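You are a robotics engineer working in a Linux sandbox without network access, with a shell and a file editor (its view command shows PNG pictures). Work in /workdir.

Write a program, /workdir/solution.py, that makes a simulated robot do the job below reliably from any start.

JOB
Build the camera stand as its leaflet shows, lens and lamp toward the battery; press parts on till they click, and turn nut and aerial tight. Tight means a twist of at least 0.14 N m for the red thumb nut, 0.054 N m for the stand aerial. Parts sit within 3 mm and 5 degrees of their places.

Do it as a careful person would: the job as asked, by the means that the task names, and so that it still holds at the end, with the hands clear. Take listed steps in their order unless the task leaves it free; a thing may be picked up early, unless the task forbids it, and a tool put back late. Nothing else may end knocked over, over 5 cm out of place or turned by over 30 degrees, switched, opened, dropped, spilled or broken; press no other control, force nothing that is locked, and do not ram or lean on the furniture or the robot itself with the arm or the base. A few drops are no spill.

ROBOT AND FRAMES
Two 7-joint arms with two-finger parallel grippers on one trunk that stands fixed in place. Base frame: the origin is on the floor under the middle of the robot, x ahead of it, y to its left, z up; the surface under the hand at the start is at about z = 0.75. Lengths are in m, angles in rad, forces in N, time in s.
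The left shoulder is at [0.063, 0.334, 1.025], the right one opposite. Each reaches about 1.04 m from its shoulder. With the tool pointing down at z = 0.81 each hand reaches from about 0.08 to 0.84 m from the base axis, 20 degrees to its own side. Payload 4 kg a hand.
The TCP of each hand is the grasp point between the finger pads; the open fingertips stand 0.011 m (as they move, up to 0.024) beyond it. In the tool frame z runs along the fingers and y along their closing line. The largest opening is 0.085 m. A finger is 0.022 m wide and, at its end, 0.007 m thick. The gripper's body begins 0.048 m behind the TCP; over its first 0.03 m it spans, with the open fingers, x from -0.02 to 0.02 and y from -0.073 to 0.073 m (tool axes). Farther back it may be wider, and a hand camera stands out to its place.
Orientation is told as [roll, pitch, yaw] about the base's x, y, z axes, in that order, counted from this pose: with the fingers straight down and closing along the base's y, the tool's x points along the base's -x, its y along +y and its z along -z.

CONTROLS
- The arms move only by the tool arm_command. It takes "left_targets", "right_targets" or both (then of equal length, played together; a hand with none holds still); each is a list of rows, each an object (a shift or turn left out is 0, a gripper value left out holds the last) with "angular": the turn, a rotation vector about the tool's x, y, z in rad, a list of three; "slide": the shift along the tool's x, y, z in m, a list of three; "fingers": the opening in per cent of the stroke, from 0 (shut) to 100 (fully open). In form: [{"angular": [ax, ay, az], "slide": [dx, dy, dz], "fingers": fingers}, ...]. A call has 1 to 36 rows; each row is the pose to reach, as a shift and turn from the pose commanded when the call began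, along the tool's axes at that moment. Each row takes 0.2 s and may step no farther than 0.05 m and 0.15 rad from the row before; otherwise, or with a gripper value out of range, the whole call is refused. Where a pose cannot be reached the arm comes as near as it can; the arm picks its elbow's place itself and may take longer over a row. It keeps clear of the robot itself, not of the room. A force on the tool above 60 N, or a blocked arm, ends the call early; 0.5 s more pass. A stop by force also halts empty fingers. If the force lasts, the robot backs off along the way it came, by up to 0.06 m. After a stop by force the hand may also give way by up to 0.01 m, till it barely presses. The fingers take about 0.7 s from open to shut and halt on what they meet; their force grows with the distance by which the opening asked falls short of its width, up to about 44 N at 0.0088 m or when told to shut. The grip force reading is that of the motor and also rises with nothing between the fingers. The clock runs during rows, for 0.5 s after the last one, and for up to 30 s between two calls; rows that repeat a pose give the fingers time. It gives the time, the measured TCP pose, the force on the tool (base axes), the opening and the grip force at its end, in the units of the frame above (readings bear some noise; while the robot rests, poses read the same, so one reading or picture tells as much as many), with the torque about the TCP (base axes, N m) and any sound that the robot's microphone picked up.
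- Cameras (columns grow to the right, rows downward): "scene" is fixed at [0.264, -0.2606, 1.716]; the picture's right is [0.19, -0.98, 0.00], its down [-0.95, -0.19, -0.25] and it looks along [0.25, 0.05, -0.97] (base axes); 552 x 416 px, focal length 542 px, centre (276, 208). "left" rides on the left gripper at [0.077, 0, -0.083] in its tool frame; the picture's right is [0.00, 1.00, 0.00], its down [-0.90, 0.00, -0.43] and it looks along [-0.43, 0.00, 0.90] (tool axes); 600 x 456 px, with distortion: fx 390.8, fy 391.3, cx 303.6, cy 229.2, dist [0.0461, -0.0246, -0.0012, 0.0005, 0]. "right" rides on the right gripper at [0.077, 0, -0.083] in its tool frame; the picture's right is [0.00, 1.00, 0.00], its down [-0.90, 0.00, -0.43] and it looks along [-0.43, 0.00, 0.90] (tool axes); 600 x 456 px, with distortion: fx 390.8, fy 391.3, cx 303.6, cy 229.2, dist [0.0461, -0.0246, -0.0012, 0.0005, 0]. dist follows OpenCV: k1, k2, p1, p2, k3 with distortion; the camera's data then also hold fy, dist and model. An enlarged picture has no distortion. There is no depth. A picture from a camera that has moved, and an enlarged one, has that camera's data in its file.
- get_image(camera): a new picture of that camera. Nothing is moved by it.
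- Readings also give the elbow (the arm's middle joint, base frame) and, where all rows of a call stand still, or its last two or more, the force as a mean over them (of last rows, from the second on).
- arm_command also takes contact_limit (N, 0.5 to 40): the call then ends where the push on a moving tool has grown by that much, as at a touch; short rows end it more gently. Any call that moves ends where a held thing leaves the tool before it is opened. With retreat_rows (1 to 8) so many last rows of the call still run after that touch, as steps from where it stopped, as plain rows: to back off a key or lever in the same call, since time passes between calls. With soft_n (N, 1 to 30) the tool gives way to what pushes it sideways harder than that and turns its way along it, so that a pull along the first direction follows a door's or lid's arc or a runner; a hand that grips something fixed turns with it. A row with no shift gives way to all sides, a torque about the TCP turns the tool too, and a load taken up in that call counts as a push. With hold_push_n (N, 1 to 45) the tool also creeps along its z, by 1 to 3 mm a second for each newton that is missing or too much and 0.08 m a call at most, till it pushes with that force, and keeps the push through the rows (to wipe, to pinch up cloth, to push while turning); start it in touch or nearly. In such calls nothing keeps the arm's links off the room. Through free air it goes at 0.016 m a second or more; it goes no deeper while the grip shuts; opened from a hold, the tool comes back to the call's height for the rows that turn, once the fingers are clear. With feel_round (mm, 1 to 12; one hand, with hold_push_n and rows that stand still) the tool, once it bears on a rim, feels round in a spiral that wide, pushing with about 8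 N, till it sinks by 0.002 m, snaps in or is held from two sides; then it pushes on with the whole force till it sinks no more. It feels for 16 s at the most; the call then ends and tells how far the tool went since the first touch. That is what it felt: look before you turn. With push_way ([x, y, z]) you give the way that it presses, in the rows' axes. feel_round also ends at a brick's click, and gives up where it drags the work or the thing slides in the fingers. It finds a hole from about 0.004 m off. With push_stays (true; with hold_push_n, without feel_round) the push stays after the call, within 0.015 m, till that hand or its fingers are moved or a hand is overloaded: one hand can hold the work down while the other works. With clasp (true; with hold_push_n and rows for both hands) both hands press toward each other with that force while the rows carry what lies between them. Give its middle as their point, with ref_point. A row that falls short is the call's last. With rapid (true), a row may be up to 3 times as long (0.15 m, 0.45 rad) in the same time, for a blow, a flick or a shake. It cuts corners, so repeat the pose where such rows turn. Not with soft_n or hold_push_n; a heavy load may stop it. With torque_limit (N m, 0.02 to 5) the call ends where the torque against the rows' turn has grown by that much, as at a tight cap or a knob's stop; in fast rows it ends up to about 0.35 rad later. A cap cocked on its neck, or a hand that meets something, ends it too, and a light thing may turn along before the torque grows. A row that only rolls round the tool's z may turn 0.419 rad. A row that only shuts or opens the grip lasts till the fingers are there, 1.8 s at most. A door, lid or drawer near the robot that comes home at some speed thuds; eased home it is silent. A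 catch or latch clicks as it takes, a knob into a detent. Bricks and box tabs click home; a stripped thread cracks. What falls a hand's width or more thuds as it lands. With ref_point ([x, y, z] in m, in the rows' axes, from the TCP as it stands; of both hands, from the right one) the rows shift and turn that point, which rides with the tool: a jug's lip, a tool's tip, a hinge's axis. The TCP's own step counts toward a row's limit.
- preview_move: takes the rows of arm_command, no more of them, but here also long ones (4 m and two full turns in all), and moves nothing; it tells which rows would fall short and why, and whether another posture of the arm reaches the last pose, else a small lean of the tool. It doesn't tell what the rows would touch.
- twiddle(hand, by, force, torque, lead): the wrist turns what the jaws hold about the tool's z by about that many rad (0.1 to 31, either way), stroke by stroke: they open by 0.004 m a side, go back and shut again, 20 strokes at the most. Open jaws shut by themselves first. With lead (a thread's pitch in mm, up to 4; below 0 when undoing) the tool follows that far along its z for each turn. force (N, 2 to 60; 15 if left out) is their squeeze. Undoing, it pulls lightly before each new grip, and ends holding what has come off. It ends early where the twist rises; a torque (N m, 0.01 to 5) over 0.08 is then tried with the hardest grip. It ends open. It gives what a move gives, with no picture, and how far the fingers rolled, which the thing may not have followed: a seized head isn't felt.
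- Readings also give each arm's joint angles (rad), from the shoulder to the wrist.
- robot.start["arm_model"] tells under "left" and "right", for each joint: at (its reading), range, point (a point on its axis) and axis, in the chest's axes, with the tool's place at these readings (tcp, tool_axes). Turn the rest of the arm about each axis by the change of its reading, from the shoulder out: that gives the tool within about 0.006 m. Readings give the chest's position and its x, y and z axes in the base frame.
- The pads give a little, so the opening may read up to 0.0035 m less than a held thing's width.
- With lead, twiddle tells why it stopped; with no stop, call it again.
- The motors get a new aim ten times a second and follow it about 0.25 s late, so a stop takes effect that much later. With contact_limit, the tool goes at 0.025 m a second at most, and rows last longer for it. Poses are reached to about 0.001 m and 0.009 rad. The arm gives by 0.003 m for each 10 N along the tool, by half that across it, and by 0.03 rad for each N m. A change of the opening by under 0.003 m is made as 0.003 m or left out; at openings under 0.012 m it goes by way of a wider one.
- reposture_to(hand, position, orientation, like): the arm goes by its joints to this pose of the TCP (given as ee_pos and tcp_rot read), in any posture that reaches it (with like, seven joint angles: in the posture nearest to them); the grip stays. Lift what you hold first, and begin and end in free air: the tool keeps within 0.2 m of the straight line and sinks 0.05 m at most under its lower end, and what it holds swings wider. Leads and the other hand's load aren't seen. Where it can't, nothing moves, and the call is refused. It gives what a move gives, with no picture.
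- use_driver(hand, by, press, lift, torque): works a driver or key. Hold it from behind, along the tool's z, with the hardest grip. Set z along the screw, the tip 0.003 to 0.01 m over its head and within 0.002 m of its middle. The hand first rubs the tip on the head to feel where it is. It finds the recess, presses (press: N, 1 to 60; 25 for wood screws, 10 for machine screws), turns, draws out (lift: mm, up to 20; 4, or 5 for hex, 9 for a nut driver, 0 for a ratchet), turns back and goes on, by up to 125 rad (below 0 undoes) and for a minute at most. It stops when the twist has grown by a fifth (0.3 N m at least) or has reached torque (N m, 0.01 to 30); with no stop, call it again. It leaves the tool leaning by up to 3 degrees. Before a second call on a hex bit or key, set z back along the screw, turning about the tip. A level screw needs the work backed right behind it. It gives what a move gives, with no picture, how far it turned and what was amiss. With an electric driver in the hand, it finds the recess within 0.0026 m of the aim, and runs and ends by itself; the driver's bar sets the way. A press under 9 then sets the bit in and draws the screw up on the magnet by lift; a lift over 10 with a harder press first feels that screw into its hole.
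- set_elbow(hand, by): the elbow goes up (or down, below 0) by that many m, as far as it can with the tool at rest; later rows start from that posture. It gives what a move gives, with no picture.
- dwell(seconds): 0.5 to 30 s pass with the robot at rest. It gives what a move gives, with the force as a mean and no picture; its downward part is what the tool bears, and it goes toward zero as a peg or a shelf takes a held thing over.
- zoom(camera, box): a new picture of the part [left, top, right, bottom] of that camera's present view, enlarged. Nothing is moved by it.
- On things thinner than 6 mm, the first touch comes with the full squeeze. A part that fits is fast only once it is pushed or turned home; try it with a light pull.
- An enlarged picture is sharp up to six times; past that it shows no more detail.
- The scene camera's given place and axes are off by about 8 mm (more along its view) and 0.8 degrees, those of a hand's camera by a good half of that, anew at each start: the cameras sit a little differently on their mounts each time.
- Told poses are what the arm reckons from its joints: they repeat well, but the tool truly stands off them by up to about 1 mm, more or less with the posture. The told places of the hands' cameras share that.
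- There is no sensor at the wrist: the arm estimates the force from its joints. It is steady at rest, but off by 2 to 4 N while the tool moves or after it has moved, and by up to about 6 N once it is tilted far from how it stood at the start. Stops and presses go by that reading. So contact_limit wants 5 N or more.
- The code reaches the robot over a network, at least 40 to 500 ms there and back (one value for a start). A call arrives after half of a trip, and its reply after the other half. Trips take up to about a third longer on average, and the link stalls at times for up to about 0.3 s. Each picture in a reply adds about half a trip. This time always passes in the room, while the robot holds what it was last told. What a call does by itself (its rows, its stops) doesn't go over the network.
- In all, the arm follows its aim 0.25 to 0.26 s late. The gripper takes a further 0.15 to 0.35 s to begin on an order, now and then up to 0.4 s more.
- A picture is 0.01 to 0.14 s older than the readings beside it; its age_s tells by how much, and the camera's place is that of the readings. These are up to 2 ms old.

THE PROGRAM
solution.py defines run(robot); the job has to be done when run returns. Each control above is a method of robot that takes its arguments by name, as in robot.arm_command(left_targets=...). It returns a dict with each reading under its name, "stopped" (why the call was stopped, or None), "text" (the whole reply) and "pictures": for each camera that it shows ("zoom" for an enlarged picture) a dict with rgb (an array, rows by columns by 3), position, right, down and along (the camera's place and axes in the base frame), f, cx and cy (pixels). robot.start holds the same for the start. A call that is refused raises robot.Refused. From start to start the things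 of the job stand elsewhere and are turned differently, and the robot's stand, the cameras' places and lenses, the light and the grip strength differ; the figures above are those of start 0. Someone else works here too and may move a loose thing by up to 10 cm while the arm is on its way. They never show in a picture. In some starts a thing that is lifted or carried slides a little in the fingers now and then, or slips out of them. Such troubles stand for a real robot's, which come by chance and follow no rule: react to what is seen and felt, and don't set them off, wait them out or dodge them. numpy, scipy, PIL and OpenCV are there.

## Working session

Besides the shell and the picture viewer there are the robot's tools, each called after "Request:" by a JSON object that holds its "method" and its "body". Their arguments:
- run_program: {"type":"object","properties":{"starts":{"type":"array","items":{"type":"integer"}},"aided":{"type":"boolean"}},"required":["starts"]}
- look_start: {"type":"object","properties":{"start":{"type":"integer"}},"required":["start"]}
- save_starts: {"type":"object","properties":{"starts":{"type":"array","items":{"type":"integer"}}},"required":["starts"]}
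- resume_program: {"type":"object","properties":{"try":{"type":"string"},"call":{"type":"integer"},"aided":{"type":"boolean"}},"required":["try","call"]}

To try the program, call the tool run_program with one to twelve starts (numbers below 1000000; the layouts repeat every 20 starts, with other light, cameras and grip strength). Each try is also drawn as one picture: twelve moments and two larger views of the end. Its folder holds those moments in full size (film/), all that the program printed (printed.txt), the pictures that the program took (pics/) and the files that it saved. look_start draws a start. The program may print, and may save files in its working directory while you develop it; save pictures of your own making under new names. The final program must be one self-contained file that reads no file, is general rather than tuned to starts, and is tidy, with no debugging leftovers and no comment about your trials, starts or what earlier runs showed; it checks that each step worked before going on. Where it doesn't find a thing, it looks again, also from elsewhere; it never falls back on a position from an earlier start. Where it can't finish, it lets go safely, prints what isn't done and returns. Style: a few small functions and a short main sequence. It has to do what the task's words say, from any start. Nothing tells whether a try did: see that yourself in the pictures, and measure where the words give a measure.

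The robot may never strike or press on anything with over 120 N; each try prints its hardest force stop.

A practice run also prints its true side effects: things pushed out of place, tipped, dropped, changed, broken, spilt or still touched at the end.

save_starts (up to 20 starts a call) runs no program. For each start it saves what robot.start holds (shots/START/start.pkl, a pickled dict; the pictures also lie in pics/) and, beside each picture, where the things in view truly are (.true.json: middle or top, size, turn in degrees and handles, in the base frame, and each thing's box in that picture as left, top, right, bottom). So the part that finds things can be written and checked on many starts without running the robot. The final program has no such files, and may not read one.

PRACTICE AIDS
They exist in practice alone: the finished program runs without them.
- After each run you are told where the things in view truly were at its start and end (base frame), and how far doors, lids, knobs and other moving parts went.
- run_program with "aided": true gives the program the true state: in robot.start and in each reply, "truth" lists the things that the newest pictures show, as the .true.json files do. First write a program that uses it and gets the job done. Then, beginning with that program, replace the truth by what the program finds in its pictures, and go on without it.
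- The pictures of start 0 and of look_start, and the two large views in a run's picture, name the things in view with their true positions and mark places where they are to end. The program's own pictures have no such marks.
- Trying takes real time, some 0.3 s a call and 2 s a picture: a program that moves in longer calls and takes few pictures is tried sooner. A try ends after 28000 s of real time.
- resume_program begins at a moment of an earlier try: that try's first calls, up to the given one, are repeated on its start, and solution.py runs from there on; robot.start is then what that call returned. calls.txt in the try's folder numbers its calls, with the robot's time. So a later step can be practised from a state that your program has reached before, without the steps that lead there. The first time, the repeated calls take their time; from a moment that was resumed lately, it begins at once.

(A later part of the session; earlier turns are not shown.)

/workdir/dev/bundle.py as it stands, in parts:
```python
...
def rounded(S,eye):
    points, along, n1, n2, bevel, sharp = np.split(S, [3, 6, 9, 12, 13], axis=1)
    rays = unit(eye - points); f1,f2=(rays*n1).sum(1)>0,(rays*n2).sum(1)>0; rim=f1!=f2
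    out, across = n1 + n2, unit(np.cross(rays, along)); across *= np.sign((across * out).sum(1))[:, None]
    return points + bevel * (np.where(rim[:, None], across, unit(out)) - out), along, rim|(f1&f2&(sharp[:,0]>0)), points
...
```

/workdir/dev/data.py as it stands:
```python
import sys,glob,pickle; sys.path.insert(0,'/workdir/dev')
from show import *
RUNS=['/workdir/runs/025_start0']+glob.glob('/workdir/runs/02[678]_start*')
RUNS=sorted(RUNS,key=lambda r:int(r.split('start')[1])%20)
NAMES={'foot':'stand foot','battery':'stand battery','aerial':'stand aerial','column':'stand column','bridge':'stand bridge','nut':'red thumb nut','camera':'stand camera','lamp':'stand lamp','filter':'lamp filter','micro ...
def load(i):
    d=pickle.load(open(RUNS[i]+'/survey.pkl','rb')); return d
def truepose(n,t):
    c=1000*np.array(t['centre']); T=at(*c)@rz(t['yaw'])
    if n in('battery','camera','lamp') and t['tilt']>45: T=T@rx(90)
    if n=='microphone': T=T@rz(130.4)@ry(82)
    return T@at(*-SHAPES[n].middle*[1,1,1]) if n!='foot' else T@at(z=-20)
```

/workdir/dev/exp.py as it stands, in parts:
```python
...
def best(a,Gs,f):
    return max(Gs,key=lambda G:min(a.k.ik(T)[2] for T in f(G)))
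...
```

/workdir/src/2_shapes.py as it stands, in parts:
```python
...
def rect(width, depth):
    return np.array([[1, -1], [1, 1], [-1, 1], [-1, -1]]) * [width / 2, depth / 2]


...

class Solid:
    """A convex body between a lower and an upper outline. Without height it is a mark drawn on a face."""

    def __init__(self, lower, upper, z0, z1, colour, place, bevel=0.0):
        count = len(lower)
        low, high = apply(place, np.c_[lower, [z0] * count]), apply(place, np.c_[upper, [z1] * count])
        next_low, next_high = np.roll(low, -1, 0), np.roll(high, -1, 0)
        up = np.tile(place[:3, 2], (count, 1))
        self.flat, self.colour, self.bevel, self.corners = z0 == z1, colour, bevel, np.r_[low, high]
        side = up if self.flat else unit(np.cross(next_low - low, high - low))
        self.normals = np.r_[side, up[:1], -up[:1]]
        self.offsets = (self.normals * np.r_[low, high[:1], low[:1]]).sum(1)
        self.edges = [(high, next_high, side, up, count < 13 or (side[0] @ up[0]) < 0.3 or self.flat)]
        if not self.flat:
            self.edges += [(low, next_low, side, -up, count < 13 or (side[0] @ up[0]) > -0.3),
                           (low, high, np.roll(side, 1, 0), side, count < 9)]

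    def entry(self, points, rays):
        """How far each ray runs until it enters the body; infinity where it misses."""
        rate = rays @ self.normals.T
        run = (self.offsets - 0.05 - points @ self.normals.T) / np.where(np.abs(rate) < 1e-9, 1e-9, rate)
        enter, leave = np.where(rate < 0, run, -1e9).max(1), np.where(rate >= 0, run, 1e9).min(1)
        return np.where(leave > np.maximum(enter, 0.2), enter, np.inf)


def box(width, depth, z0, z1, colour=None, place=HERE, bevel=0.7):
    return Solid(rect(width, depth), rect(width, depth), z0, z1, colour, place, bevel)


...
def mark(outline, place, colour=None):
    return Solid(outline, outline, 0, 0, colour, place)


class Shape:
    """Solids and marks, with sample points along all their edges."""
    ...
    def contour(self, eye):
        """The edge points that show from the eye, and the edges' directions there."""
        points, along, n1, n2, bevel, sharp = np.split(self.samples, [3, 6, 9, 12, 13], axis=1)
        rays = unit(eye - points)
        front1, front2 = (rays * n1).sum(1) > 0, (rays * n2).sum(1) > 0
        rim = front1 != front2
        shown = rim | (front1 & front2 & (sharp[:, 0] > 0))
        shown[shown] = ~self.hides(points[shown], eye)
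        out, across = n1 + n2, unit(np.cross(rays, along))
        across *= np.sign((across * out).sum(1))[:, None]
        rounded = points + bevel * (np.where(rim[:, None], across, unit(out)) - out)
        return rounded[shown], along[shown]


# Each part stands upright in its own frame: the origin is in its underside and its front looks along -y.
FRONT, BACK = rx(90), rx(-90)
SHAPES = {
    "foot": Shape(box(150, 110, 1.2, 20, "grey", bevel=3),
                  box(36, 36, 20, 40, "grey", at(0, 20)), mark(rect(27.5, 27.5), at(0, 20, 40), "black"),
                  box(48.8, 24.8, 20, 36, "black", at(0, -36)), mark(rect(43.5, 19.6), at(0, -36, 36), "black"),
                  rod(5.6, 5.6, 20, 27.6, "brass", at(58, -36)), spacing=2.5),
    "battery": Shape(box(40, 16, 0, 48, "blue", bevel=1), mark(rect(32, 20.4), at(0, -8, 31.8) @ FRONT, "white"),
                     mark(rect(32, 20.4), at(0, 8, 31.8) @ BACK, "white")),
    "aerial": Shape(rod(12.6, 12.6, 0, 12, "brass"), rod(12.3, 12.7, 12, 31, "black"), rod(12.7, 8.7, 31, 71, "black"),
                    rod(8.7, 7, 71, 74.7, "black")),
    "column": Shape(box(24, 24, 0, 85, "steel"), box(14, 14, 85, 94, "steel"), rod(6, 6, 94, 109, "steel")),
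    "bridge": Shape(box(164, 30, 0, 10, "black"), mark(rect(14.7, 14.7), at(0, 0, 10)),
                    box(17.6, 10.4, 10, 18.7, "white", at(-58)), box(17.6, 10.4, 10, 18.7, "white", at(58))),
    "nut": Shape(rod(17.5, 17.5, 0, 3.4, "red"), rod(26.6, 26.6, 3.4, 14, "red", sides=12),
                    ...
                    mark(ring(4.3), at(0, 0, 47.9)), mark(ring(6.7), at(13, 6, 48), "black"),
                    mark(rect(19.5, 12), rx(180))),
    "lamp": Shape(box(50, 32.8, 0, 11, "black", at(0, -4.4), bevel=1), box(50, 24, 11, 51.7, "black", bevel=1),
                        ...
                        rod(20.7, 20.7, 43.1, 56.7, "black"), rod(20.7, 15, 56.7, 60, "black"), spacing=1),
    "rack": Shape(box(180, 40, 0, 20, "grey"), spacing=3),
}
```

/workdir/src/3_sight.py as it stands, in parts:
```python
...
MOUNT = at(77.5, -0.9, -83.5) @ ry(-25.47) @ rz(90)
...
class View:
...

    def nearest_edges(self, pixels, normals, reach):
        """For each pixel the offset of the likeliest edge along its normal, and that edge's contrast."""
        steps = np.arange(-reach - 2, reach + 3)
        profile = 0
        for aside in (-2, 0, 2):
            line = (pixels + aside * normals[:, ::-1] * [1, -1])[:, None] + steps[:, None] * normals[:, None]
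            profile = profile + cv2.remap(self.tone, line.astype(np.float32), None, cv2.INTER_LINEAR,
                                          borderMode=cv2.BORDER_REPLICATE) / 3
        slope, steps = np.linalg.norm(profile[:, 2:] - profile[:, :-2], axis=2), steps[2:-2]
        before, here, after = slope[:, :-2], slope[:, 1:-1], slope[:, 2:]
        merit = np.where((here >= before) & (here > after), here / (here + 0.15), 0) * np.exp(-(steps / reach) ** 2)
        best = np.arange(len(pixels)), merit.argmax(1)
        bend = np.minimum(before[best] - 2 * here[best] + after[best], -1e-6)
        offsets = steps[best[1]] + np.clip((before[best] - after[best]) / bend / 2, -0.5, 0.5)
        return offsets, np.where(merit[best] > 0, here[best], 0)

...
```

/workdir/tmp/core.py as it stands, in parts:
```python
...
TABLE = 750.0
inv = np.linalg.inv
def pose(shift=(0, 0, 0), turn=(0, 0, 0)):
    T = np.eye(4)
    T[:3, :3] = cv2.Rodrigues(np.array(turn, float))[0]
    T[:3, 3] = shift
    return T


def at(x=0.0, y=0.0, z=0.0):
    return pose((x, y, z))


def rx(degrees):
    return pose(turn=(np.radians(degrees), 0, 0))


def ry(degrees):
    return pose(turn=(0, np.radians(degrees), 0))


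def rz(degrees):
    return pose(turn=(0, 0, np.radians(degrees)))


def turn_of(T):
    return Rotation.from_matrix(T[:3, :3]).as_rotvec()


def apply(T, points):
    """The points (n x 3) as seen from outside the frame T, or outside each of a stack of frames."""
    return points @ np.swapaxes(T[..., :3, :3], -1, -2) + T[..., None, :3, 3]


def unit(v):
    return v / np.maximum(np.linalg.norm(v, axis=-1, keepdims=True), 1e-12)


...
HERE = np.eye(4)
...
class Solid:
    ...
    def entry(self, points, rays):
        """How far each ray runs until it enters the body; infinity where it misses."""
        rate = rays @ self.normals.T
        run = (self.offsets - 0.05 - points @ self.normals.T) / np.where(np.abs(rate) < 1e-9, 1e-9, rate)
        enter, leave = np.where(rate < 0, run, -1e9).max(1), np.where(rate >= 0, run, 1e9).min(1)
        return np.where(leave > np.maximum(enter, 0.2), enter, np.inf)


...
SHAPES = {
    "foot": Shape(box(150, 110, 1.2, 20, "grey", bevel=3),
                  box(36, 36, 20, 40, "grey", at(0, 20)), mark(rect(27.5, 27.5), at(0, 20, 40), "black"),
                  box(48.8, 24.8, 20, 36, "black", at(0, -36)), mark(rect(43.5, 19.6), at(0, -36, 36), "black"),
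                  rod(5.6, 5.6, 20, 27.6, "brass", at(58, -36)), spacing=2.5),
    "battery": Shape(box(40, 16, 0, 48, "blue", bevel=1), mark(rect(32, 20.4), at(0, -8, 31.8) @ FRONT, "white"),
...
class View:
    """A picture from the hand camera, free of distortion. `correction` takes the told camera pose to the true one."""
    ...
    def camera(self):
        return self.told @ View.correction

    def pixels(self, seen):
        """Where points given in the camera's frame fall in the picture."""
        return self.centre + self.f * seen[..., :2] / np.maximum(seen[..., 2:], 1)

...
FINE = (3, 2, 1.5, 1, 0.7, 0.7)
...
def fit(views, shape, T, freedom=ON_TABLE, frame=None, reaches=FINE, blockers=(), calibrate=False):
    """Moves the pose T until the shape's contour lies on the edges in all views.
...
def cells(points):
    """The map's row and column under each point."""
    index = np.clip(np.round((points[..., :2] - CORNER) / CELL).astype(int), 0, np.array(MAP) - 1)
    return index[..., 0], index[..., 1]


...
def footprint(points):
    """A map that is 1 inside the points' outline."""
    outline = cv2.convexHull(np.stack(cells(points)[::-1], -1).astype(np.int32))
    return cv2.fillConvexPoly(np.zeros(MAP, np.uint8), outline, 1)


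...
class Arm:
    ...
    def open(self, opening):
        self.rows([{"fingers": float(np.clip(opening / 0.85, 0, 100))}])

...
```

View /workdir/tmp/a.png

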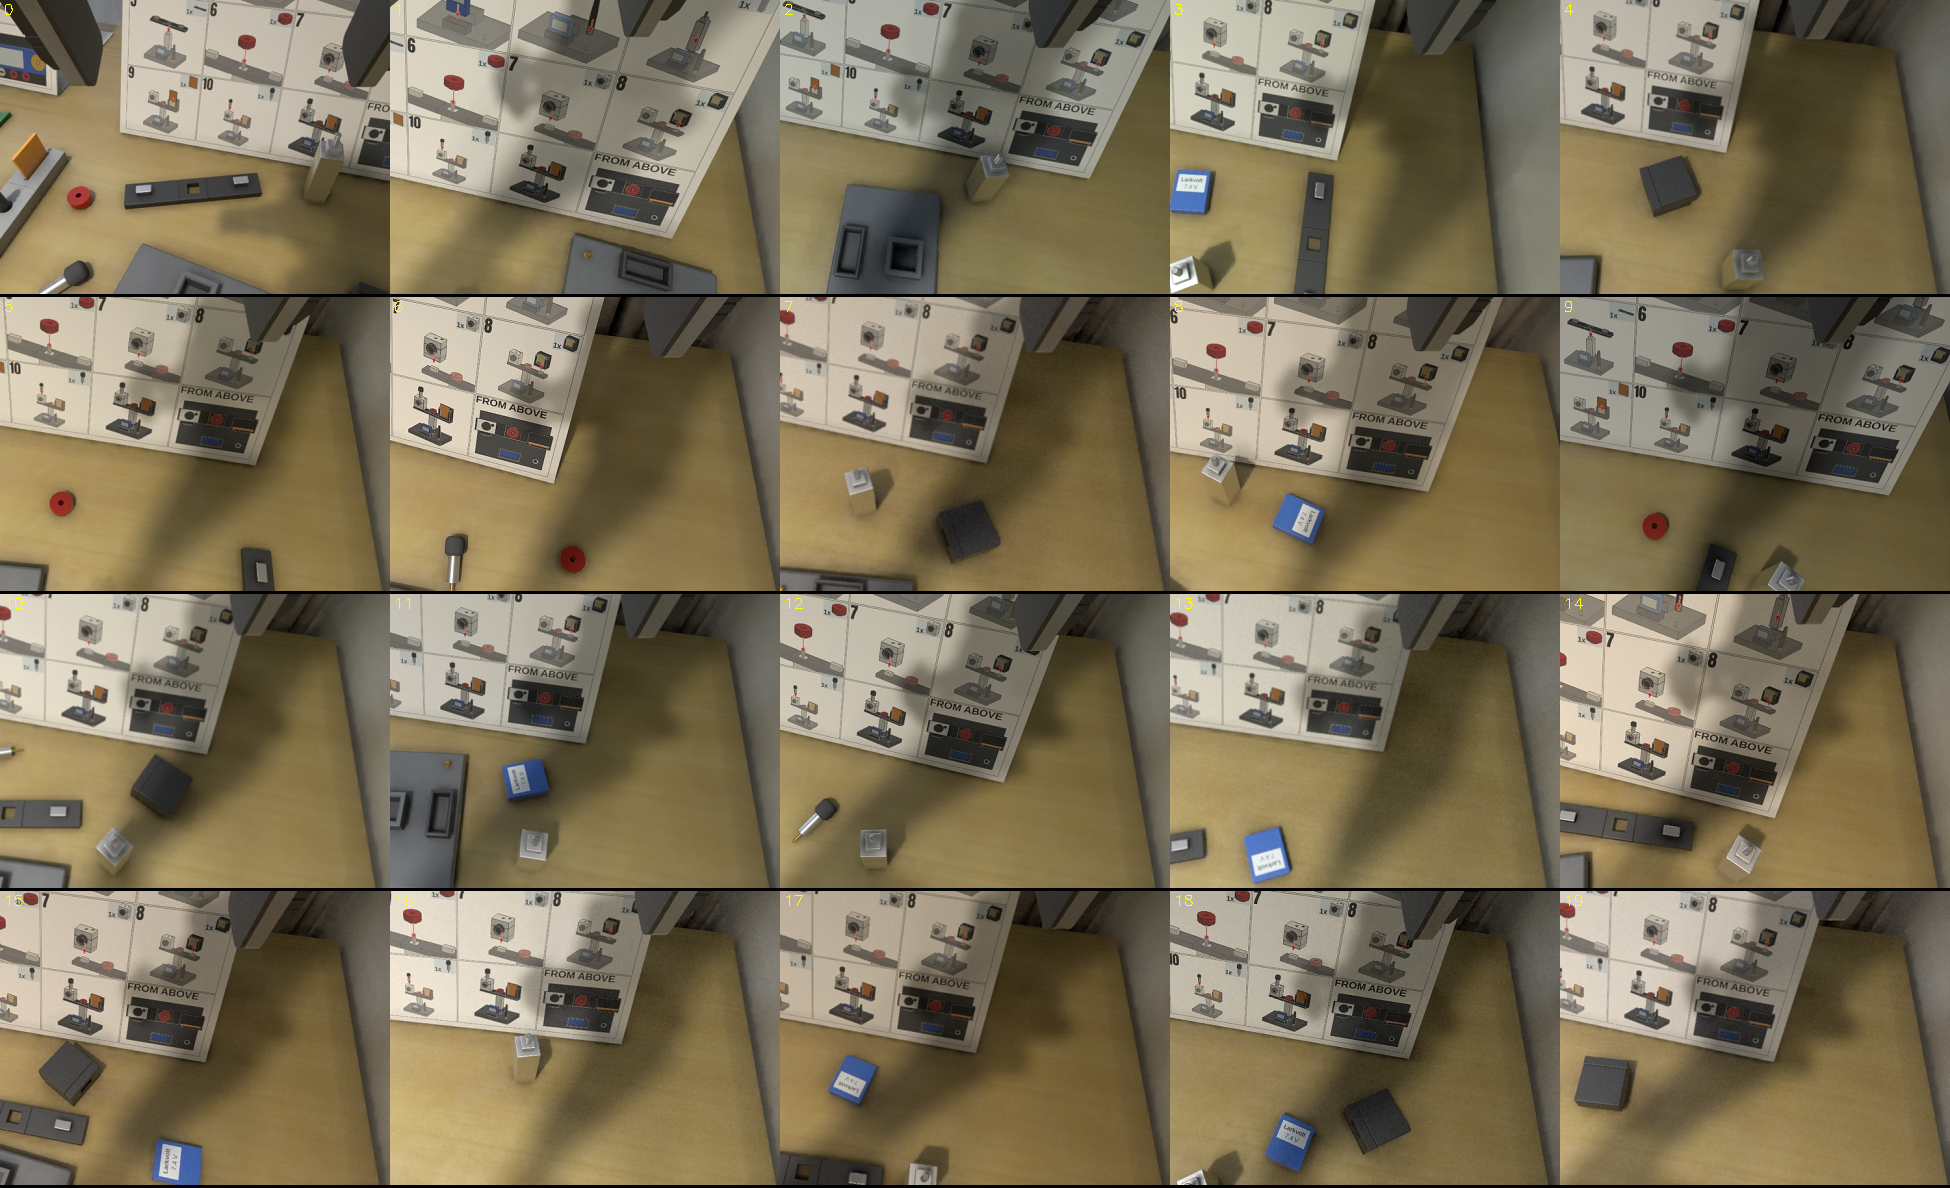

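```bash
cd /workdir && cat > tmp/cal.py <<'EOF'
import sys; sys.path.insert(0,'dev')
from data import *
import time
np.set_printoptions(precision=1,suppress=True,linewidth=200)
def mk(c):
    _,rgb,f,ce,told=c
    return View(dict(rgb=rgb,f=f,cx=ce[0],cy=ce[1],position=told[:3,3]/1000,right=told[:3,0],down=told[:3,1],along=told[:3,2]),85)
out={}
for i in range(20):
    d=load(i); View.correction=HERE; t0=time.time()
    V=[View(p,85) for p in d['views']]; F0=truepose('foot',d['truth']['stand foot'])
    F,s=fit(V,SHAPES['foot'],F0,reaches=(12,8,6,4,3,2,2,1.5),calibrate=True); c1=View.correction
    Z=[mk(c) for c in d['calib']]
    F2,s2=fit(Z+V,SHAPES['foot'],F,reaches=FINE,calibrate=True); c2=View.correction
    F3,s3=fit(Z,SHAPES['foot'],F2,reaches=FINE,calibrate=True) if Z else (F2,0); c3=View.correction
    p=lambda c:np.r_[c[:3,3],turn_of(c)*1000]
    print(i,p(c1),round(s,2),'|',p(c2),round(s2,2),'|',p(c3),round(s3,2),'foot',(F3-F0)[:2,3],round(time.time()-t0,1))
    View.correction=c2; P={}
    for n,tn in NAMES.items():
        if tn not in d['truth']: print('missing',n); continue
        T0=truepose(n,d['truth'][tn]); P[n]=T0
    out[i]=(c2,P)
pickle.dump(out,open('tmp/cal.pkl','wb'))
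EOF
python3 tmp/cal.py
```

```text
0 [ 3.   1.6  2.  -1.4 -0.6 -2.5] 0.71 | [ 2.6  0.8  2.  -3.2  0.4 -2.9] 0.59 | [ 2.9  0.2  1.9 -5.4 -0.9 -2.6] 0.86 foot [-0.9  0.6] 0.5
1 [-0.8 -0.9 -5.6  7.8 -4.3  5.8] 0.76 | [-0.9 -0.8 -5.5  8.1 -4.1  6.1] 0.53 | [-0.9 -0.8 -5.5  8.1 -4.1  6.1] 0 foot [-0.2 -0.7] 0.3
2 [ 5.   1.5 -1.1 -1.3  2.2  4. ] 0.67 | [ 4.3  0.8 -0.3 -2.7  3.4  2.5] 0.57 | [ 4.4  1.2 -0.3 -1.3  3.3  1.7] 0.85 foot [0.2 0.2] 0.5
3 [ 0.4  4.4  5.8  5.7 -6.8 -7.8] 0.66 | [-0.4  4.5  6.3  6.  -5.3 -7.2] 0.55 | [-0.5  4.6  6.5  6.3 -5.  -6.1] 0.8 foot [ 0.4 -0.2] 0.5
4 [-3.5 -0.8  7.1 -3.8 -3.  -6.3] 0.68 | [-4.4 -0.8  7.1 -3.9 -1.3 -6.1] 0.55 | [-4.5 -0.2  7.4 -1.2 -0.9 -5.3] 0.82 foot [-0.2  0.2] 0.5
5 [ 3.6 -0.2 -2.8  5.2  1.8 -0.6] 0.72 | [ 3.2  0.4 -2.6  6.2  2.8 -1. ] 0.58 | [ 3.6  0.5 -2.5  6.7  1.8 -4.5] 0.83 foot [0.6 0.1] 0.5
6 [ 8.2 13.7  5.8 17.9 -6.5 -3.4] 0.39 | [ 5.4 11.1  5.3 11.1 -0.7 -2.3] 0.34 | [  3.7   4.7   6.  -13.5   4.4  -5.1] 0.85 foot [0.2 0.8] 0.5
7 [ 2.1  2.6 -3.9 -7.5  5.1 -5.2] 0.62 | [  1.6   1.4  -4.2 -10.3   6.3  -6.3] 0.52 | [ 2.   1.9 -4.6 -8.2  4.7 -5. ] 0.78 foot [-0.9 -1.5] 0.5
8 [ 2.4  3.   0.6 -0.3 -4.8 -0.2] 0.59 | [ 0.8  3.2  0.2 -0.7 -2.1 -3.9] 0.56 | [ 1.   3.4  0.   0.1 -3.1 -1.2] 0.85 foot [-1.5  0.3] 0.5
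9 [ 3.4  1.6  4.9  2.9 -6.5 -4.8] 0.72 | [ 2.9  1.4  4.8  2.1 -5.8 -5. ] 0.6 | [ 3.   1.6  5.   3.2 -6.  -6.7] 0.89 foot [-0.4  0.4] 0.5
10 [-0.4 -1.7 -4.8  1.5 -1.5 -3.4] 0.65 | [-0.4 -1.7 -4.6  1.7 -1.4 -3.2] 0.55 | [-0.2 -1.2 -4.6  3.  -2.4 -2.9] 0.81 foot [ 0.3 -0. ] 0.5
11 [-0.6 -0.4 -0.8 -0.8  1.3 -2.3] 0.68 | [-1.5 -0.3 -0.8 -0.4  3.  -1.9] 0.59 | [-1.6 -0.3 -0.7 -0.4  3.8 -5.7] 0.86 foot [-0.1  0.4] 0.5
12 [ 4.3  1.4 -9.8 -1.  -4.9  2.6] 0.68 | [ 3.5  2.1 -9.4  0.3 -3.5  3.9] 0.57 | [ 3.4  2.4 -9.2  1.2 -3.   1. ] 0.87 foot [ 0.8 -0.2] 0.5
13 [ 1.1  1.9 -8.9 -4.1 -1.  -2.6] 0.59 | [-0.4  2.1 -8.  -3.2  2.1 -4.9] 0.57 | [-0.7  2.5 -7.9 -1.5  3.4 -4.6] 0.82 foot [-0.4  0.1] 0.5
14 [-0.3 -4.7 -3.1 -2.6 -2.9 -1.3] 0.7 | [-0.9 -5.3 -3.1 -3.7 -1.7 -1.6] 0.61 | [-0.6 -5.  -3.1 -2.5 -3.1 -1.4] 0.87 foot [-0.3  0.6] 0.6
15 [-1.9  3.9 -3.6 -1.   5.4 -4.4] 0.72 | [-2.1  2.8 -3.3 -3.4  5.8 -4.5] 0.62 | [-1.8  3.  -3.1 -2.6  4.9 -5.2] 0.85 foot [-0. -0.] 0.5
16 [ 3.8 -1.4 -5.9 -1.1  8.6  2.9] 0.68 | [ 4.2 -0.8 -5.3 -0.   8.   3. ] 0.59 | [ 4.5 -0.6 -5.5  0.9  6.7  3.5] 0.82 foot [-0.6 -0.6] 0.4
17 [ 6.3 -2.5  2.9 -6.3 -4.  -1.1] 0.7 | [ 5.7 -1.5  3.  -4.  -2.8 -0.7] 0.59 | [ 5.9 -1.3  2.9 -3.6 -4.  -0.2] 0.83 foot [0.2 0.6] 0.5
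18 [ 0.9  0.7 -5.2  3.9  0.1  6.2] 0.68 | [ 0.3  1.5 -5.6  6.2  1.5  4.7] 0.6 | [ 0.9  1.7 -5.6  6.9 -0.8  4.4] 0.9 foot [-0.4 -0.8] 0.5
19 [ 1.7 -2.7  8.1 -3.6  3.  -3.6] 0.67 | [ 0.9 -3.2  8.3 -4.5  4.8 -3.7] 0.56 | [ 0.7 -2.9  8.3 -3.   5.9 -8.5] 0.85 foot [-0.1  1. ] 0.5
```

```bash
cd /workdir && cat > tmp/cal2.py <<'EOF'
import sys; sys.path.insert(0,'dev')
from data import *
import time
np.set_printoptions(precision=1,suppress=True,linewidth=200)
def mk(c):
    _,rgb,f,ce,told=c
    return View(dict(rgb=rgb,f=f,cx=ce[0],cy=ce[1],position=told[:3,3]/1000,right=told[:3,0],down=told[:3,1],along=told[:3,2]),85)
out={}
for i in range(20):
    d=load(i); V=[View(p,85) for p in d['views']]; F0=truepose('foot',d['truth']['stand foot']); Z=[mk(c) for c in d['calib']]
    R=[]
    for g in (HERE,at(7),at(-7),at(0,7),at(0,-7)):
        View.correction=g; F,s=fit(V,SHAPES['foot'],F0,reaches=(12,8,6,4,3,2,2,1.5),calibrate=True); R.append((s,F,View.correction))
    s,F,View.correction=max(R,key=lambda r:r[0])
    F2,s2=fit(Z+V,SHAPES['foot'],F,reaches=FINE,calibrate=True)
    P={}; line=''
    for n,tn in NAMES.items():
        T0=truepose(n,d['truth'][tn]); best=None
        for y in ([0] if n!='microphone' else range(0,360,20)):
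            c=apply(T0,SHAPES[n].middle[None])[0]; T1=at(*c)@rz(y)@at(*-c)@T0
            T,s=fit(V,SHAPES[n],T1,reaches=(4,3,2,2,1.5))
            if best is None or s>best[0]: best=(s,T)
        P[n]=best[1]; line+=f' {n[:3]} {best[0]:.2f} {np.linalg.norm(apply(best[1],SHAPES[n].middle[None])[0]-c):.1f}'
    c=1000*np.array(d['truth']['stand aerial']['centre']); P['rack']=at(c[0],c[1],750)
    print(i,np.array([r[0]*10 for r in R]),line)
    out[i]=(View.correction,P)
pickle.dump(out,open('tmp/cal.pkl','wb'))
EOF
python3 tmp/cal2.py
```

```text
0 [7.1 7.1 7.1 7.1 3.5]  foo 0.70 1.1 bat 0.84 0.6 aer 0.60 1.1 col 0.57 1.1 bri 0.85 0.4 nut 0.78 0.5 cam 0.49 0.8 lam 0.66 0.4 fil 0.62 0.9 mic 0.61 0.3
1 [7.6 6.6 7.6 3.9 7.6]  foo 0.75 0.8 bat 0.81 0.7 aer 0.60 0.4 col 0.73 0.1 bri 0.84 0.1 nut 0.80 0.7 cam 0.61 1.1 lam 0.71 0.9 fil 0.53 0.8 mic 0.51 0.8
2 [6.7 6.7 3.2 6.7 3.7]  foo 0.65 0.2 bat 0.87 0.8 aer 0.64 0.2 col 0.57 0.9 bri 0.76 1.0 nut 0.81 0.1 cam 0.51 1.0 lam 0.67 0.1 fil 0.56 0.4 mic 0.53 0.8
3 [6.6 3.9 6.6 6.6 3.6]  foo 0.65 0.3 bat 0.73 0.8 aer 0.52 0.3 col 0.67 0.6 bri 0.63 0.6 nut 0.77 0.6 cam 0.57 0.5 lam 0.63 0.8 fil 0.58 0.8 mic 0.55 0.3
4 [6.8 4.6 6.8 4.7 4.9]  foo 0.67 0.7 bat 0.72 0.6 aer 0.46 0.9 col 0.62 0.9 bri 0.84 1.1 nut 0.72 0.6 cam 0.40 1.5 lam 0.66 0.3 fil 0.57 0.5 mic 0.56 0.3
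5 [7.2 7.2 7.2 4.  7.2]  foo 0.72 0.6 bat 0.76 1.0 aer 0.56 0.6 col 0.66 0.1 bri 0.68 1.3 nut 0.76 1.2 cam 0.56 0.8 lam 0.63 0.5 fil 0.55 0.6 mic 0.56 1.1
6 [3.9 4.4 2.9 7.  2.2]  foo 0.69 0.7 bat 0.89 0.8 aer 0.61 1.0 col 0.72 1.3 bri 0.77 1.2 nut 0.82 1.4 cam 0.53 1.2 lam 0.73 1.2 fil 0.59 1.2 mic 0.54 1.1
7 [6.2 6.2 4.5 6.2 3. ]  foo 0.62 1.9 bat 0.65 1.1 aer 0.46 2.6 col 0.53 1.0 bri 0.78 1.1 nut 0.66 1.5 cam 0.38 0.5 lam 0.50 1.5 fil 0.51 1.5 mic 0.48 2.0
8 [5.9 5.  5.5 6.2 2.8]  foo 0.59 1.7 bat 0.77 1.6 aer 0.57 1.0 col 0.70 1.0 bri 0.63 1.6 nut 0.77 1.3 cam 0.56 1.2 lam 0.66 1.8 fil 0.48 1.4 mic 0.58 1.3
9 [7.2 3.9 7.2 7.2 7.2]  foo 0.71 1.0 bat 0.79 0.9 aer 0.60 0.4 col 0.68 0.7 bri 0.77 0.7 nut 0.86 0.4 cam 0.51 0.6 lam 0.64 0.8 fil 0.49 0.5 mic 0.57 0.9
10 [6.5 6.5 6.5 6.6 6.5]  foo 0.65 0.6 bat 0.79 0.9 aer 0.44 0.8 col 0.68 0.7 bri 0.73 1.0 nut 0.71 1.4 cam 0.47 0.8 lam 0.56 0.2 fil 0.54 0.1 mic 0.60 0.5
11 [6.8 6.8 6.8 6.8 6.8]  foo 0.68 0.6 bat 0.80 0.3 aer 0.56 0.8 col 0.64 0.4 bri 0.80 0.2 nut 0.83 0.6 cam 0.49 0.8 lam 0.69 0.3 fil 0.57 0.6 mic 0.58 0.5
12 [6.8 6.8 6.8 6.8 4.5]  foo 0.65 1.0 bat 0.73 1.0 aer 0.59 1.5 col 0.70 1.3 bri 0.52 1.6 nut 0.91 1.6 cam 0.57 2.3 lam 0.62 1.5 fil 0.55 2.0 mic 0.53 2.4
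13 [5.9 4.1 3.8 5.9 3.8]  foo 0.57 0.4 bat 0.64 0.5 aer 0.48 0.2 col 0.63 0.5 bri 0.71 0.5 nut 0.69 1.0 cam 0.47 0.9 lam 0.54 0.3 fil 0.51 0.3 mic 0.49 0.4
14 [7.  6.1 7.  4.  7. ]  foo 0.70 0.7 bat 0.87 0.1 aer 0.62 0.2 col 0.69 0.2 bri 0.79 0.6 nut 0.91 0.6 cam 0.53 0.4 lam 0.61 0.8 fil 0.57 0.3 mic 0.59 0.5
15 [7.2 7.2 7.2 7.2 3.6]  foo 0.72 0.2 bat 0.79 0.7 aer 0.60 0.9 col 0.68 0.4 bri 0.81 1.0 nut 0.83 0.9 cam 0.59 1.1 lam 0.67 0.7 fil 0.56 0.6 mic 0.60 0.4
16 [6.8 6.8 3.  4.5 6.8]  foo 0.67 1.3 bat 0.86 0.7 aer 0.54 1.0 col 0.59 0.7 bri 0.85 0.9 nut 0.77 1.3 cam 0.55 0.9 lam 0.69 1.5 fil 0.56 1.2 mic 0.66 0.8
17 [7. 7. 7. 7. 7.]  foo 0.69 0.5 bat 0.86 1.3 aer 0.58 1.1 col 0.66 1.2 bri 0.76 0.7 nut 0.84 0.4 cam 0.52 0.6 lam 0.63 0.9 fil 0.55 1.0 mic 0.57 0.9
18 [6.8 6.8 6.8 6.8 6.8]  foo 0.67 0.8 bat 0.84 1.3 aer 0.59 0.6 col 0.67 0.6 bri 0.83 0.4 nut 0.82 0.6 cam 0.52 0.8 lam 0.63 0.9 fil 0.54 0.5 mic 0.61 0.3
19 [6.7 6.7 5.  4.5 6.7]  foo 0.67 1.1 bat 0.79 0.9 aer 0.50 1.2 col 0.63 1.4 bri 0.77 1.4 nut 0.71 1.3 cam 0.55 1.8 lam 0.64 1.5 fil 0.58 1.3 mic 0.56 0.8
```

```bash
cd /workdir && cat > tmp/col.py <<'EOF'
import sys; sys.path.insert(0,'dev')
from data import *
np.set_printoptions(precision=2,suppress=True,linewidth=200)
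CAL=pickle.load(open('tmp/cal.pkl','rb'))
S=collections.defaultdict(list)
def labels(v,P):
    H,W=v.rgb.shape[:2]; lab=np.full((H,W),-1); depth=np.full((H,W),1e9); cam=v.camera; keys=[]; nz=np.zeros((H,W))
    for n,T in list(P.items())+[('fingers',v.tool)]:
        sh=SHAPES[n] if n!='fingers' else v.fingers
        px=v.pixels(apply(inv(cam)@T,sh.corners)); lo=np.clip(px.min(0),0,[W,H]).astype(int); hi=np.clip(px.max(0)+1,0,[W,H]).astype(int)
        if (hi<=lo).any(): continue
        u,w=np.meshgrid(np.arange(lo[0],hi[0]),np.arange(lo[1],hi[1])); u=u.ravel();w=w.ravel()
        M=inv(T)@cam; rays=unit(np.c_[(u-v.centre[0])/v.f,(w-v.centre[1])/v.f,np.ones(len(u))])@M[:3,:3].T; eye=np.tile(M[:3,3],(len(u),1))
        for s in sh.solids:
            e=s.entry(eye,rays); m=e<depth[w,u]; k=(n,s.colour)
            if k not in keys: keys.append(k)
            lab[w[m],u[m]]=keys.index(k); depth[w[m],u[m]]=e[m]
    return lab,keys
for i in range(20):
    d=load(i); View.correction,P=CAL[i]
    for p in d['views']:
        v=View(p,85); lab,keys=labels(v,P); H,W=lab.shape
        u,w=np.meshgrid(np.arange(W),np.arange(H)); rays=np.stack([(u-v.centre[0])/v.f,(w-v.centre[1])/v.f,np.ones((H,W))],-1)@v.camera[:3,:3].T
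        g=v.camera[:3,3]+rays*((750-v.camera[2,3])/rays[...,2:])
        free=cv2.erode((lab<0).astype('u1'),np.ones((7,7)))>0
        tab=free&(g[...,0]>250)&(g[...,0]<660)&(g[...,1]>-600)&(g[...,1]<P['rack'][1,3]+80)
        t=np.log(cv2.GaussianBlur(v.rgb.astype('f4'),(0,0),1)+6); med=np.median(t[tab],0); t=t-med
        f=np.stack([t[...,1],t[...,0]-t[...,1],t[...,1]-t[...,2]],-1)
        S[('table','')].append(f[tab][::40]); S[('med','')].append(np.array([[med[1],med[0]-med[1],med[1]-med[2]]]))
        wall=free&(g[...,1]<-830)&(g[...,0]>300)&(g[...,0]<700); S[('wall','')].append(f[wall][::20])
        lf=free&(g[...,0]>800)&(g[...,0]<900)&(g[...,1]>-400)&(g[...,1]<-250); S[('leaf','')].append(f[lf][::20])
        for k,key in enumerate(keys):
            m=cv2.erode((lab==k).astype('u1'),np.ones((3,3)))>0; S[key].append(f[m][::5])
S={k:np.vstack(v) for k,v in S.items()}; pickle.dump(S,open('tmp/col.pkl','wb'))
for k,f in S.items():
    if len(f): print(k,len(f),*[np.percentile(f[:,j],[2,15,50,85,98]) for j in range(3)])
EOF
python3 tmp/col.py
```

```text
('table', '') 429035 [-0.75 -0.4  -0.    0.21  0.43] [-0.07 -0.04 -0.01  0.01  0.03] [-0.29 -0.15 -0.01  0.06  0.11]
('med', '') 180 [4.52 4.72 4.87 4.98 5.07] [0.09 0.12 0.15 0.18 0.21] [0.33 0.4  0.45 0.48 0.51]
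('wall', '') 3379 [-0.26 -0.23 -0.14 -0.05  0.02] [-0.14 -0.13 -0.12 -0.11 -0.1 ] [-0.36 -0.35 -0.34 -0.33 -0.3 ]
('leaf', '') 25651 [-0.99 -0.37  0.24  0.37  0.51] [-0.15 -0.12 -0.1  -0.09  0.17] [-0.42 -0.37 -0.35 -0.31 -0.18]
('foot', 'grey') 370760 [-1.61 -0.98 -0.5  -0.2  -0.06] [-0.2  -0.18 -0.16 -0.13 -0.06] [-0.53 -0.49 -0.45 -0.39 -0.23]
('foot', 'black') 36426 [-2.39 -1.87 -1.24 -0.65 -0.38] [-0.21 -0.17 -0.14 -0.11 -0.07] [-0.55 -0.48 -0.43 -0.37 -0.3 ]
('foot', 'brass') 476 [-0.91 -0.71 -0.45 -0.1   0.46] [-0.11  0.01  0.06  0.1   0.14] [-0.3   0.06  0.25  0.48  0.69]
('battery', 'blue') 39376 [-1.32 -0.87 -0.23  0.35  0.57] [-0.69 -0.58 -0.33 -0.18 -0.15] [-1.11 -1.04 -0.82 -0.45 -0.39]
('column', 'steel') 40609 [-0.85 -0.57 -0.33 -0.04  0.49] [-0.17 -0.14 -0.02  0.01  0.03] [-0.48 -0.41 -0.07  0.05  0.12]
('bridge', 'black') 93043 [-1.82 -1.44 -0.96 -0.53 -0.23] [-0.18 -0.15 -0.13 -0.09  0.01] [-0.51 -0.46 -0.41 -0.32 -0.03]
('bridge', 'white') 7656 [-1.7  -0.88 -0.27  0.33  0.64] [-0.21 -0.17 -0.14 -0.12 -0.1 ] [-0.54 -0.49 -0.41 -0.37 -0.32]
('nut', 'red') 12406 [-2.24 -1.75 -1.24 -0.72 -0.05] [0.45 0.85 1.09 1.2  1.35] [-0.44 -0.36 -0.25 -0.07  0.28]
('lamp', 'black') 64897 [-1.87 -1.48 -1.03 -0.58 -0.26] [-0.18 -0.15 -0.13 -0.05  0.02] [-0.51 -0.46 -0.41 -0.24  0.02]
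('filter', 'orange') 12921 [-1.05 -0.83 -0.62 -0.08  0.21] [0.08 0.17 0.27 0.33 0.36] [-0.22 -0.04  0.21  0.52  0.76]
('microphone', 'brass') 178 [-0.84 -0.52 -0.25 -0.06  0.12] [-0.06 -0.02  0.02  0.06  0.09] [-0.18 -0.04  0.12  0.27  0.37]
('microphone', 'steel') 5555 [-0.73 -0.46 -0.13  0.29  0.56] [-0.19 -0.16 -0.12 -0.06 -0.  ] [-0.54 -0.46 -0.38 -0.21 -0.05]
('microphone', 'black') 7698 [-1.82 -1.41 -0.94 -0.74 -0.59] [-0.17 -0.14 -0.11 -0.07 -0.02] [-0.51 -0.46 -0.41 -0.3  -0.15]
('rack', 'grey') 142388 [-1.08 -0.63  0.09  0.25  0.33] [-0.18 -0.16 -0.14 -0.08  0.  ] [-0.5  -0.46 -0.42 -0.26 -0.02]
('fingers', None) 1328193 [-2.06 -1.63 -1.24 -0.33  0.24] [-0.2  -0.14 -0.1  -0.03  0.02] [-0.53 -0.44 -0.32 -0.14  0.07]
('aerial', 'black') 6719 [-1.72 -1.48 -1.25 -0.86 -0.5 ] [-0.16 -0.14 -0.1  -0.05 -0.  ] [-0.48 -0.43 -0.35 -0.23 -0.07]
('camera', 'white') 55426 [-0.5  -0.14  0.46  0.61  0.71] [-0.18 -0.15 -0.14 -0.09 -0.03] [-0.49 -0.46 -0.42 -0.31 -0.14]
```

```bash
cd /workdir && python3 - <<'EOF'
s=open('src/2_shapes.py').read()
old=s[s.index('class Solid:'):s.index('    def entry(')]
new='''class Solid:
    """A convex body between a lower and an upper outline. A very thin one is a mark drawn on a face."""

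    def __init__(self, lower, upper, z0, z1, colour, place, bevel=0.0):
        count = len(lower)
        low, high = apply(place, np.c_[lower, [z0] * count]), apply(place, np.c_[upper, [z1] * count])
        next_low, next_high = np.roll(low, -1, 0), np.roll(high, -1, 0)
        up, side = np.tile(place[:3, 2], (count, 1)), unit(np.cross(next_low - low, high - low))
        self.flat, self.colour, self.bevel, self.corners = z1 - z0 < 1, colour, bevel, np.r_[low, high]
        self.normals = np.r_[side, up[:1], -up[:1]]
        self.offsets = (self.normals * np.r_[low, high[:1], low[:1]]).sum(1)
        self.edges = [(high, next_high, up, up, True)] if self.flat else [
            (high, next_high, side, up, count < 13 or side[0] @ up[0] < 0.3),
            (low, next_low, side, -up, count < 13 or side[0] @ up[0] > -0.3),
            (low, high, np.roll(side, 1, 0), side, count < 9)]

'''
s=s.replace(old,new)
s=s.replace("return Solid(outline, outline, 0, 0, colour, place)","return Solid(outline, outline, -0.5, 0.06, colour, place)")
s=s.replace('"rack": Shape(box(180, 40, 0, 20, "grey")','"rack": Shape(box(180, 40, 0, 20, "pale")')
s=s.replace('"brass"','None').replace('box(17.6, 10.4, 10, 18.7, "white"','box(17.6, 10.4, 10, 18.7, "steel"')
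s=s.replace('mark(rect(19.5, 12), rx(180))','mark(rect(19.5, 12), rx(180), "black")')
s=s.replace('''        return rounded[shown], along[shown]
''','''        return rounded[shown], along[shown]

    def rest(self, turned):
        """The pose of the shape, turned so, with its middle over the origin and its lowest point at z = 0."""
        corners = apply(turned, self.corners)
        low, high = corners.min(0), corners.max(0)
        return at(-(low[0] + high[0]) / 2, -(low[1] + high[1]) / 2, -low[2]) @ turned

    def from_above(self, T, places):
        """The height and colour that the shape, at pose T, shows over each of the places (n x 2)."""
        starts = apply(inv(T), np.c_[places, np.full(len(places), 2000.0)])
        runs = np.array([piece.entry(starts, np.tile(-T[2, :3], (len(places), 1))) for piece in self.pieces])
        return 2000 - runs.min(0), np.array([piece.colour for piece in self.pieces])[runs.argmin(0)]
''')
open('src/2_shapes.py','w').write(s)
EOF
cat > src/4_search.py <<'EOF'
# ---------------------------------------------------------------- finding things

CELL, CORNER, MAP = 2.5, np.array([100.0, -850.0]), (360, 460)
PLACES = CORNER + CELL * np.moveaxis(np.indices(MAP), 0, -1)
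WORKPLACE = (np.abs(PLACES - [510, -310]) < [310, 430]).all(-1)

# The least and the most brightness, red over green and green over blue (logarithms), against the table top.
COLOURS = {
    "wood": ((-1.1, -0.08, -0.22), (0.6, 0.08, 0.22)),
    "black": ((-4.0, -0.27, -0.65), (-0.45, -0.03, -0.2)),
    "grey": ((-1.4, -0.27, -0.65), (0.0, -0.05, -0.3)),
    "pale": ((-0.45, -0.27, -0.65), (0.45, -0.05, -0.3)),
    "white": ((0.0, -0.27, -0.65), (2.0, -0.05, -0.3)),
    "steel": ((-0.8, -0.27, -0.65), (2.0, -0.05, -0.25)),
    "blue": ((-4.0, -2.0, -2.0), (2.0, -0.24, -0.62)),
    "red": ((-4.0, 0.5, -1.0), (2.0, 3.0, 1.0)),
    "orange": ((-1.3, 0.12, -0.1), (2.0, 0.45, 2.0)),
}
# How each thing can lie, and how far above the table it then is.
SIDES = [rx(90), HERE, rx(-90), ry(90), ry(-90), rx(180)]
RESTS = {
    "foot": [HERE], "rack": [HERE], "bridge": [HERE, rx(180), rx(90)], "battery": [rx(90), HERE, ry(90), rx(180)],
    "camera": SIDES, "lamp": SIDES, "nut": [HERE, rx(180), ry(90)], "column": [HERE, ry(90)],
    "microphone": [ry(82)], "filter": [HERE, rx(90)], "aerial": [HERE, ry(90)],
}
IN_RACK = {"filter": 4.0, "aerial": 4.0}


def cells(points):
    """The map's row and column under each point."""
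    index = np.clip(np.round((points[..., :2] - CORNER) / CELL).astype(int), 0, np.array(MAP) - 1)
    return index[..., 0], index[..., 1]


def disc(radius):
    return cv2.getStructuringElement(cv2.MORPH_ELLIPSE, (2 * round(radius / CELL) + 1,) * 2)


def footprint(points):
    """A map that is 1 inside the points' outline."""
    outline = cv2.convexHull(np.stack(cells(points)[::-1], -1).astype(np.int32))
    return cv2.fillConvexPoly(np.zeros(MAP, np.uint8), outline, 1)


def rests(name):
    """The poses in which a thing can rest at the origin of the table top."""
    return [at(z=IN_RACK.get(name, 0) * (turned is HERE)) @ SHAPES[name].rest(turned) for turned in RESTS[name]]


def template(shape, T, count=70):
    """Points on the upper side of a shape with their colours, and points round it where wood should show."""
    span = np.abs(apply(T, shape.corners)[:, :2]).max() + 8
    places = np.stack(np.meshgrid(*[np.arange(-span, span)] * 2, indexing="ij"), -1)
    heights, colours = shape.from_above(T, places.reshape(-1, 2))
    heights, colours = np.maximum(heights, 0).reshape(places.shape[:2]), colours.reshape(places.shape[:2])
    grown = [cv2.dilate(heights, np.ones((size, size))) for size in (7, 11)]
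    inner = (cv2.erode(heights, np.ones((3, 3))) > 0) & np.isin(colours, list(COLOURS))
    outer = (grown[0] == 0) & (grown[1] > 0)
    groups = []
    for chosen, levels, names in ((inner, heights, colours), (outer, grown[1], np.full(colours.shape, "wood"))):
        order = np.random.default_rng(0).permutation(chosen.sum())[:count]
        groups.append((np.c_[places[chosen], levels[chosen]][order], names[chosen][order]))
    return groups


class Survey:
    """Pictures of the table from several sides, laid over each other in level planes."""

    def __init__(self, views):
        self.views, self.planes = views, {}
        tones = []
        for view in views:
            red, green, blue = cv2.split(np.log(cv2.GaussianBlur(view.rgb.astype(np.float32), (0, 0), 0.7) + 6))
            tones.append(cv2.merge([green, red - green, green - blue]) * view.unhidden()[..., None])
        middle = (np.abs(PLACES - [460, -300]) < [220, 280]).all(-1)
        laid = np.vstack([self.lay(view, tone, 0)[middle] for view, tone in zip(views, tones)])
        table = np.median(laid[laid[:, 0] > 0], axis=0)
        self.seen = [(tone[..., 0] > 0).astype(np.uint8) for tone in tones]
        self.masks = {name: [cv2.inRange(tone - table, *limits) & seen for tone, seen in zip(tones, self.seen)]
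                      for name, limits in COLOURS.items()}

    @staticmethod
    def lay(view, image, height):
        """The image as it falls on the map at that height above the table."""
        lens = np.array([[view.f, 0, view.centre[0]], [0, view.f, view.centre[1]], [0, 0, 1]])
        grid = np.array([[0, CELL, CORNER[0]], [CELL, 0, CORNER[1]], [0, 0, TABLE + height], [0, 0, 1]])
        return cv2.warpPerspective(image, lens @ inv(view.camera)[:3] @ grid, MAP[::-1],
                                   flags=cv2.INTER_NEAREST | cv2.WARP_INVERSE_MAP)

    def share(self, colour, height):
        """A map of the share of the pictures that show the colour at that height."""
        height = 3 * round(height / 3)
        if (colour, height) not in self.planes:
            shown, seen = [sum(self.lay(view, image, height) for view, image in zip(self.views, images))
                           for images in (self.masks[colour], self.seen)]
            self.planes[colour, height] = (shown / np.maximum(seen, 2)).astype(np.float32)
        return self.planes[colour, height]

    def likeness(self, groups, places, yaws):
        """How well (0 to 1) the pictures suit a template at each of the places, turned by its yaw."""
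        cos, sin, means = np.cos(yaws), np.sin(yaws), []
        for points, colours in groups:
            means.append(np.mean([self.share(colour, z)[cells(places + np.c_[cos * x - sin * y, sin * x + cos * y])]
                                  for (x, y, z), colour in zip(points, colours)], axis=0))
        return means[0] * np.minimum(means[1] / 0.7, 1)

    def candidates(self, shape, rest, free, count=3):
        """The likeliest poses of a shape that rests so, somewhere on the free cells, each with its likeness."""
        groups = template(shape, rest)
        (points, colours), found = groups[0], []
        central = np.linalg.norm(points[:, :2], axis=1).argsort()[:5]
        plausible = np.mean([self.share(colours[i], points[i, 2]) for i in central], axis=0) > 0.15
        places = np.repeat(PLACES[free & plausible], 36, axis=0)
        yaws = np.tile(np.radians(np.arange(0, 360, 10)), len(places) // 36)
        best = np.argsort(-self.likeness([(p[:8], c[:8]) for p, c in groups], places, yaws))[:6000]
        places, yaws = np.repeat(places[best], 3, axis=0), (yaws[best, None] + np.radians([-3.3, 0, 3.3])).ravel()
        scores = self.likeness(groups, places, yaws)
        while len(found) < count and scores.max(initial=0) > 0.15:
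            best = scores.argmax()
            found.append((scores[best], pose((*places[best], TABLE), (0, 0, yaws[best])) @ rest))
            scores[np.linalg.norm(places - places[best], axis=1) < 25] = 0
        return found


EOF
python3 - <<'EOF'
s=open('/workdir/src/3_sight.py').read()
s=s.replace('''    def nearest_edges(''','''    def unhidden(self):
        """An image that is 0 where the fingers are in the way and 1 elsewhere."""
        image = np.ones(self.rgb.shape[:2], np.uint8)
        for solid in self.fingers.solids:
            outline = cv2.convexHull(self.pixels(apply(inv(MOUNT @ View.correction), solid.corners)).astype(np.int32))
            cv2.fillConvexPoly(image, outline, 0)
        return cv2.erode(image, np.ones((15, 15), np.uint8))

    def nearest_edges(''')
open('/workdir/src/3_sight.py','w').write(s)
EOF
cat > tmp/s1.py <<'EOF'
import sys; sys.path.insert(0,'dev')
from data import *
import time
np.set_printoptions(precision=1,suppress=True,linewidth=200)
CAL=pickle.load(open('tmp/cal.pkl','rb'))
mid=lambda n,T:apply(T,SHAPES[n].middle[None])[0]
for i in eval(sys.argv[1]):
    d=load(i); View.correction,P=CAL[i]; t0=time.time()
    S=Survey([View(p,85) for p in d['views']]); free=WORKPLACE.copy(); line=f'{i:2d}'
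    for n in RESTS:
        C=[(s,k,T) for k,r in enumerate(rests(n)) for s,T in S.candidates(SHAPES[n],r,free)]
        ok=[c for c in C if np.linalg.norm(mid(n,c[2])-mid(n,P[n]))<15]; bad=[c for c in C if np.linalg.norm((mid(n,c[2])-mid(n,P[n]))[:2])>=15]
        b=max(ok,key=lambda c:c[0],default=(0,-1,HERE)); w=max(bad,key=lambda c:c[0],default=(0,-1,HERE))
        line+=f' {n[:3]} {b[0]:.2f}r{b[1]}/{w[0]:.2f}'+('!' if w[0]>b[0] else ' ')
        if n!='rack': free&=footprint(apply(P[n],SHAPES[n].corners))==0
    print(line,round(time.time()-t0,1))
EOF
python3 tmp/s1.py "range(4)"
```

```text
 0 foo 0.95r0/0.76  rac 0.81r0/0.75  bri 0.81r0/0.67  bat 0.00r-1/0.69! cam 0.93r3/0.90  lam 0.91r0/0.81  nut 1.00r0/0.62  col 0.74r0/0.78! mic 0.00r-1/0.76! fil 0.60r0/0.45  aer 0.00r-1/0.92! 6.9
 1 foo 0.95r0/0.80  rac 0.79r0/0.75  bri 0.81r0/0.92! bat 0.00r-1/0.64! cam 0.92r2/0.89  lam 0.00r-1/0.79! nut 1.00r0/0.15  col 0.98r0/0.73  mic 0.00r-1/0.88! fil 0.66r0/0.46  aer 0.00r-1/0.73! 6.6
 2 foo 0.96r0/0.78  rac 0.77r0/0.71  bri 0.93r0/0.87  bat 0.00r-1/0.62! cam 0.87r0/0.82  lam 0.00r-1/0.77! nut 1.00r0/0.39  col 0.59r0/0.82! mic 0.84r0/0.79  fil 0.62r0/0.33  aer 0.00r-1/0.71! 6.2
 3 foo 0.94r0/0.75  rac 0.70r0/0.67  bri 0.90r0/0.68  bat 0.00r-1/0.64! cam 0.94r0/0.84  lam 0.79r0/0.78  nut 1.00r0/0.81  col 0.97r0/0.79  mic 0.00r-1/0.71! fil 0.58r0/0.45  aer 0.00r-1/0.77! 5.2
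numpy/_core/fromnumeric.py:3860: RuntimeWarning: Mean of empty slice.
  return _methods._mean(a, axis=axis, dtype=dtype,
numpy/_core/_methods.py:144: RuntimeWarning: invalid value encountered in scalar divide
  ret = ret.dtype.type(ret / rcount)
```

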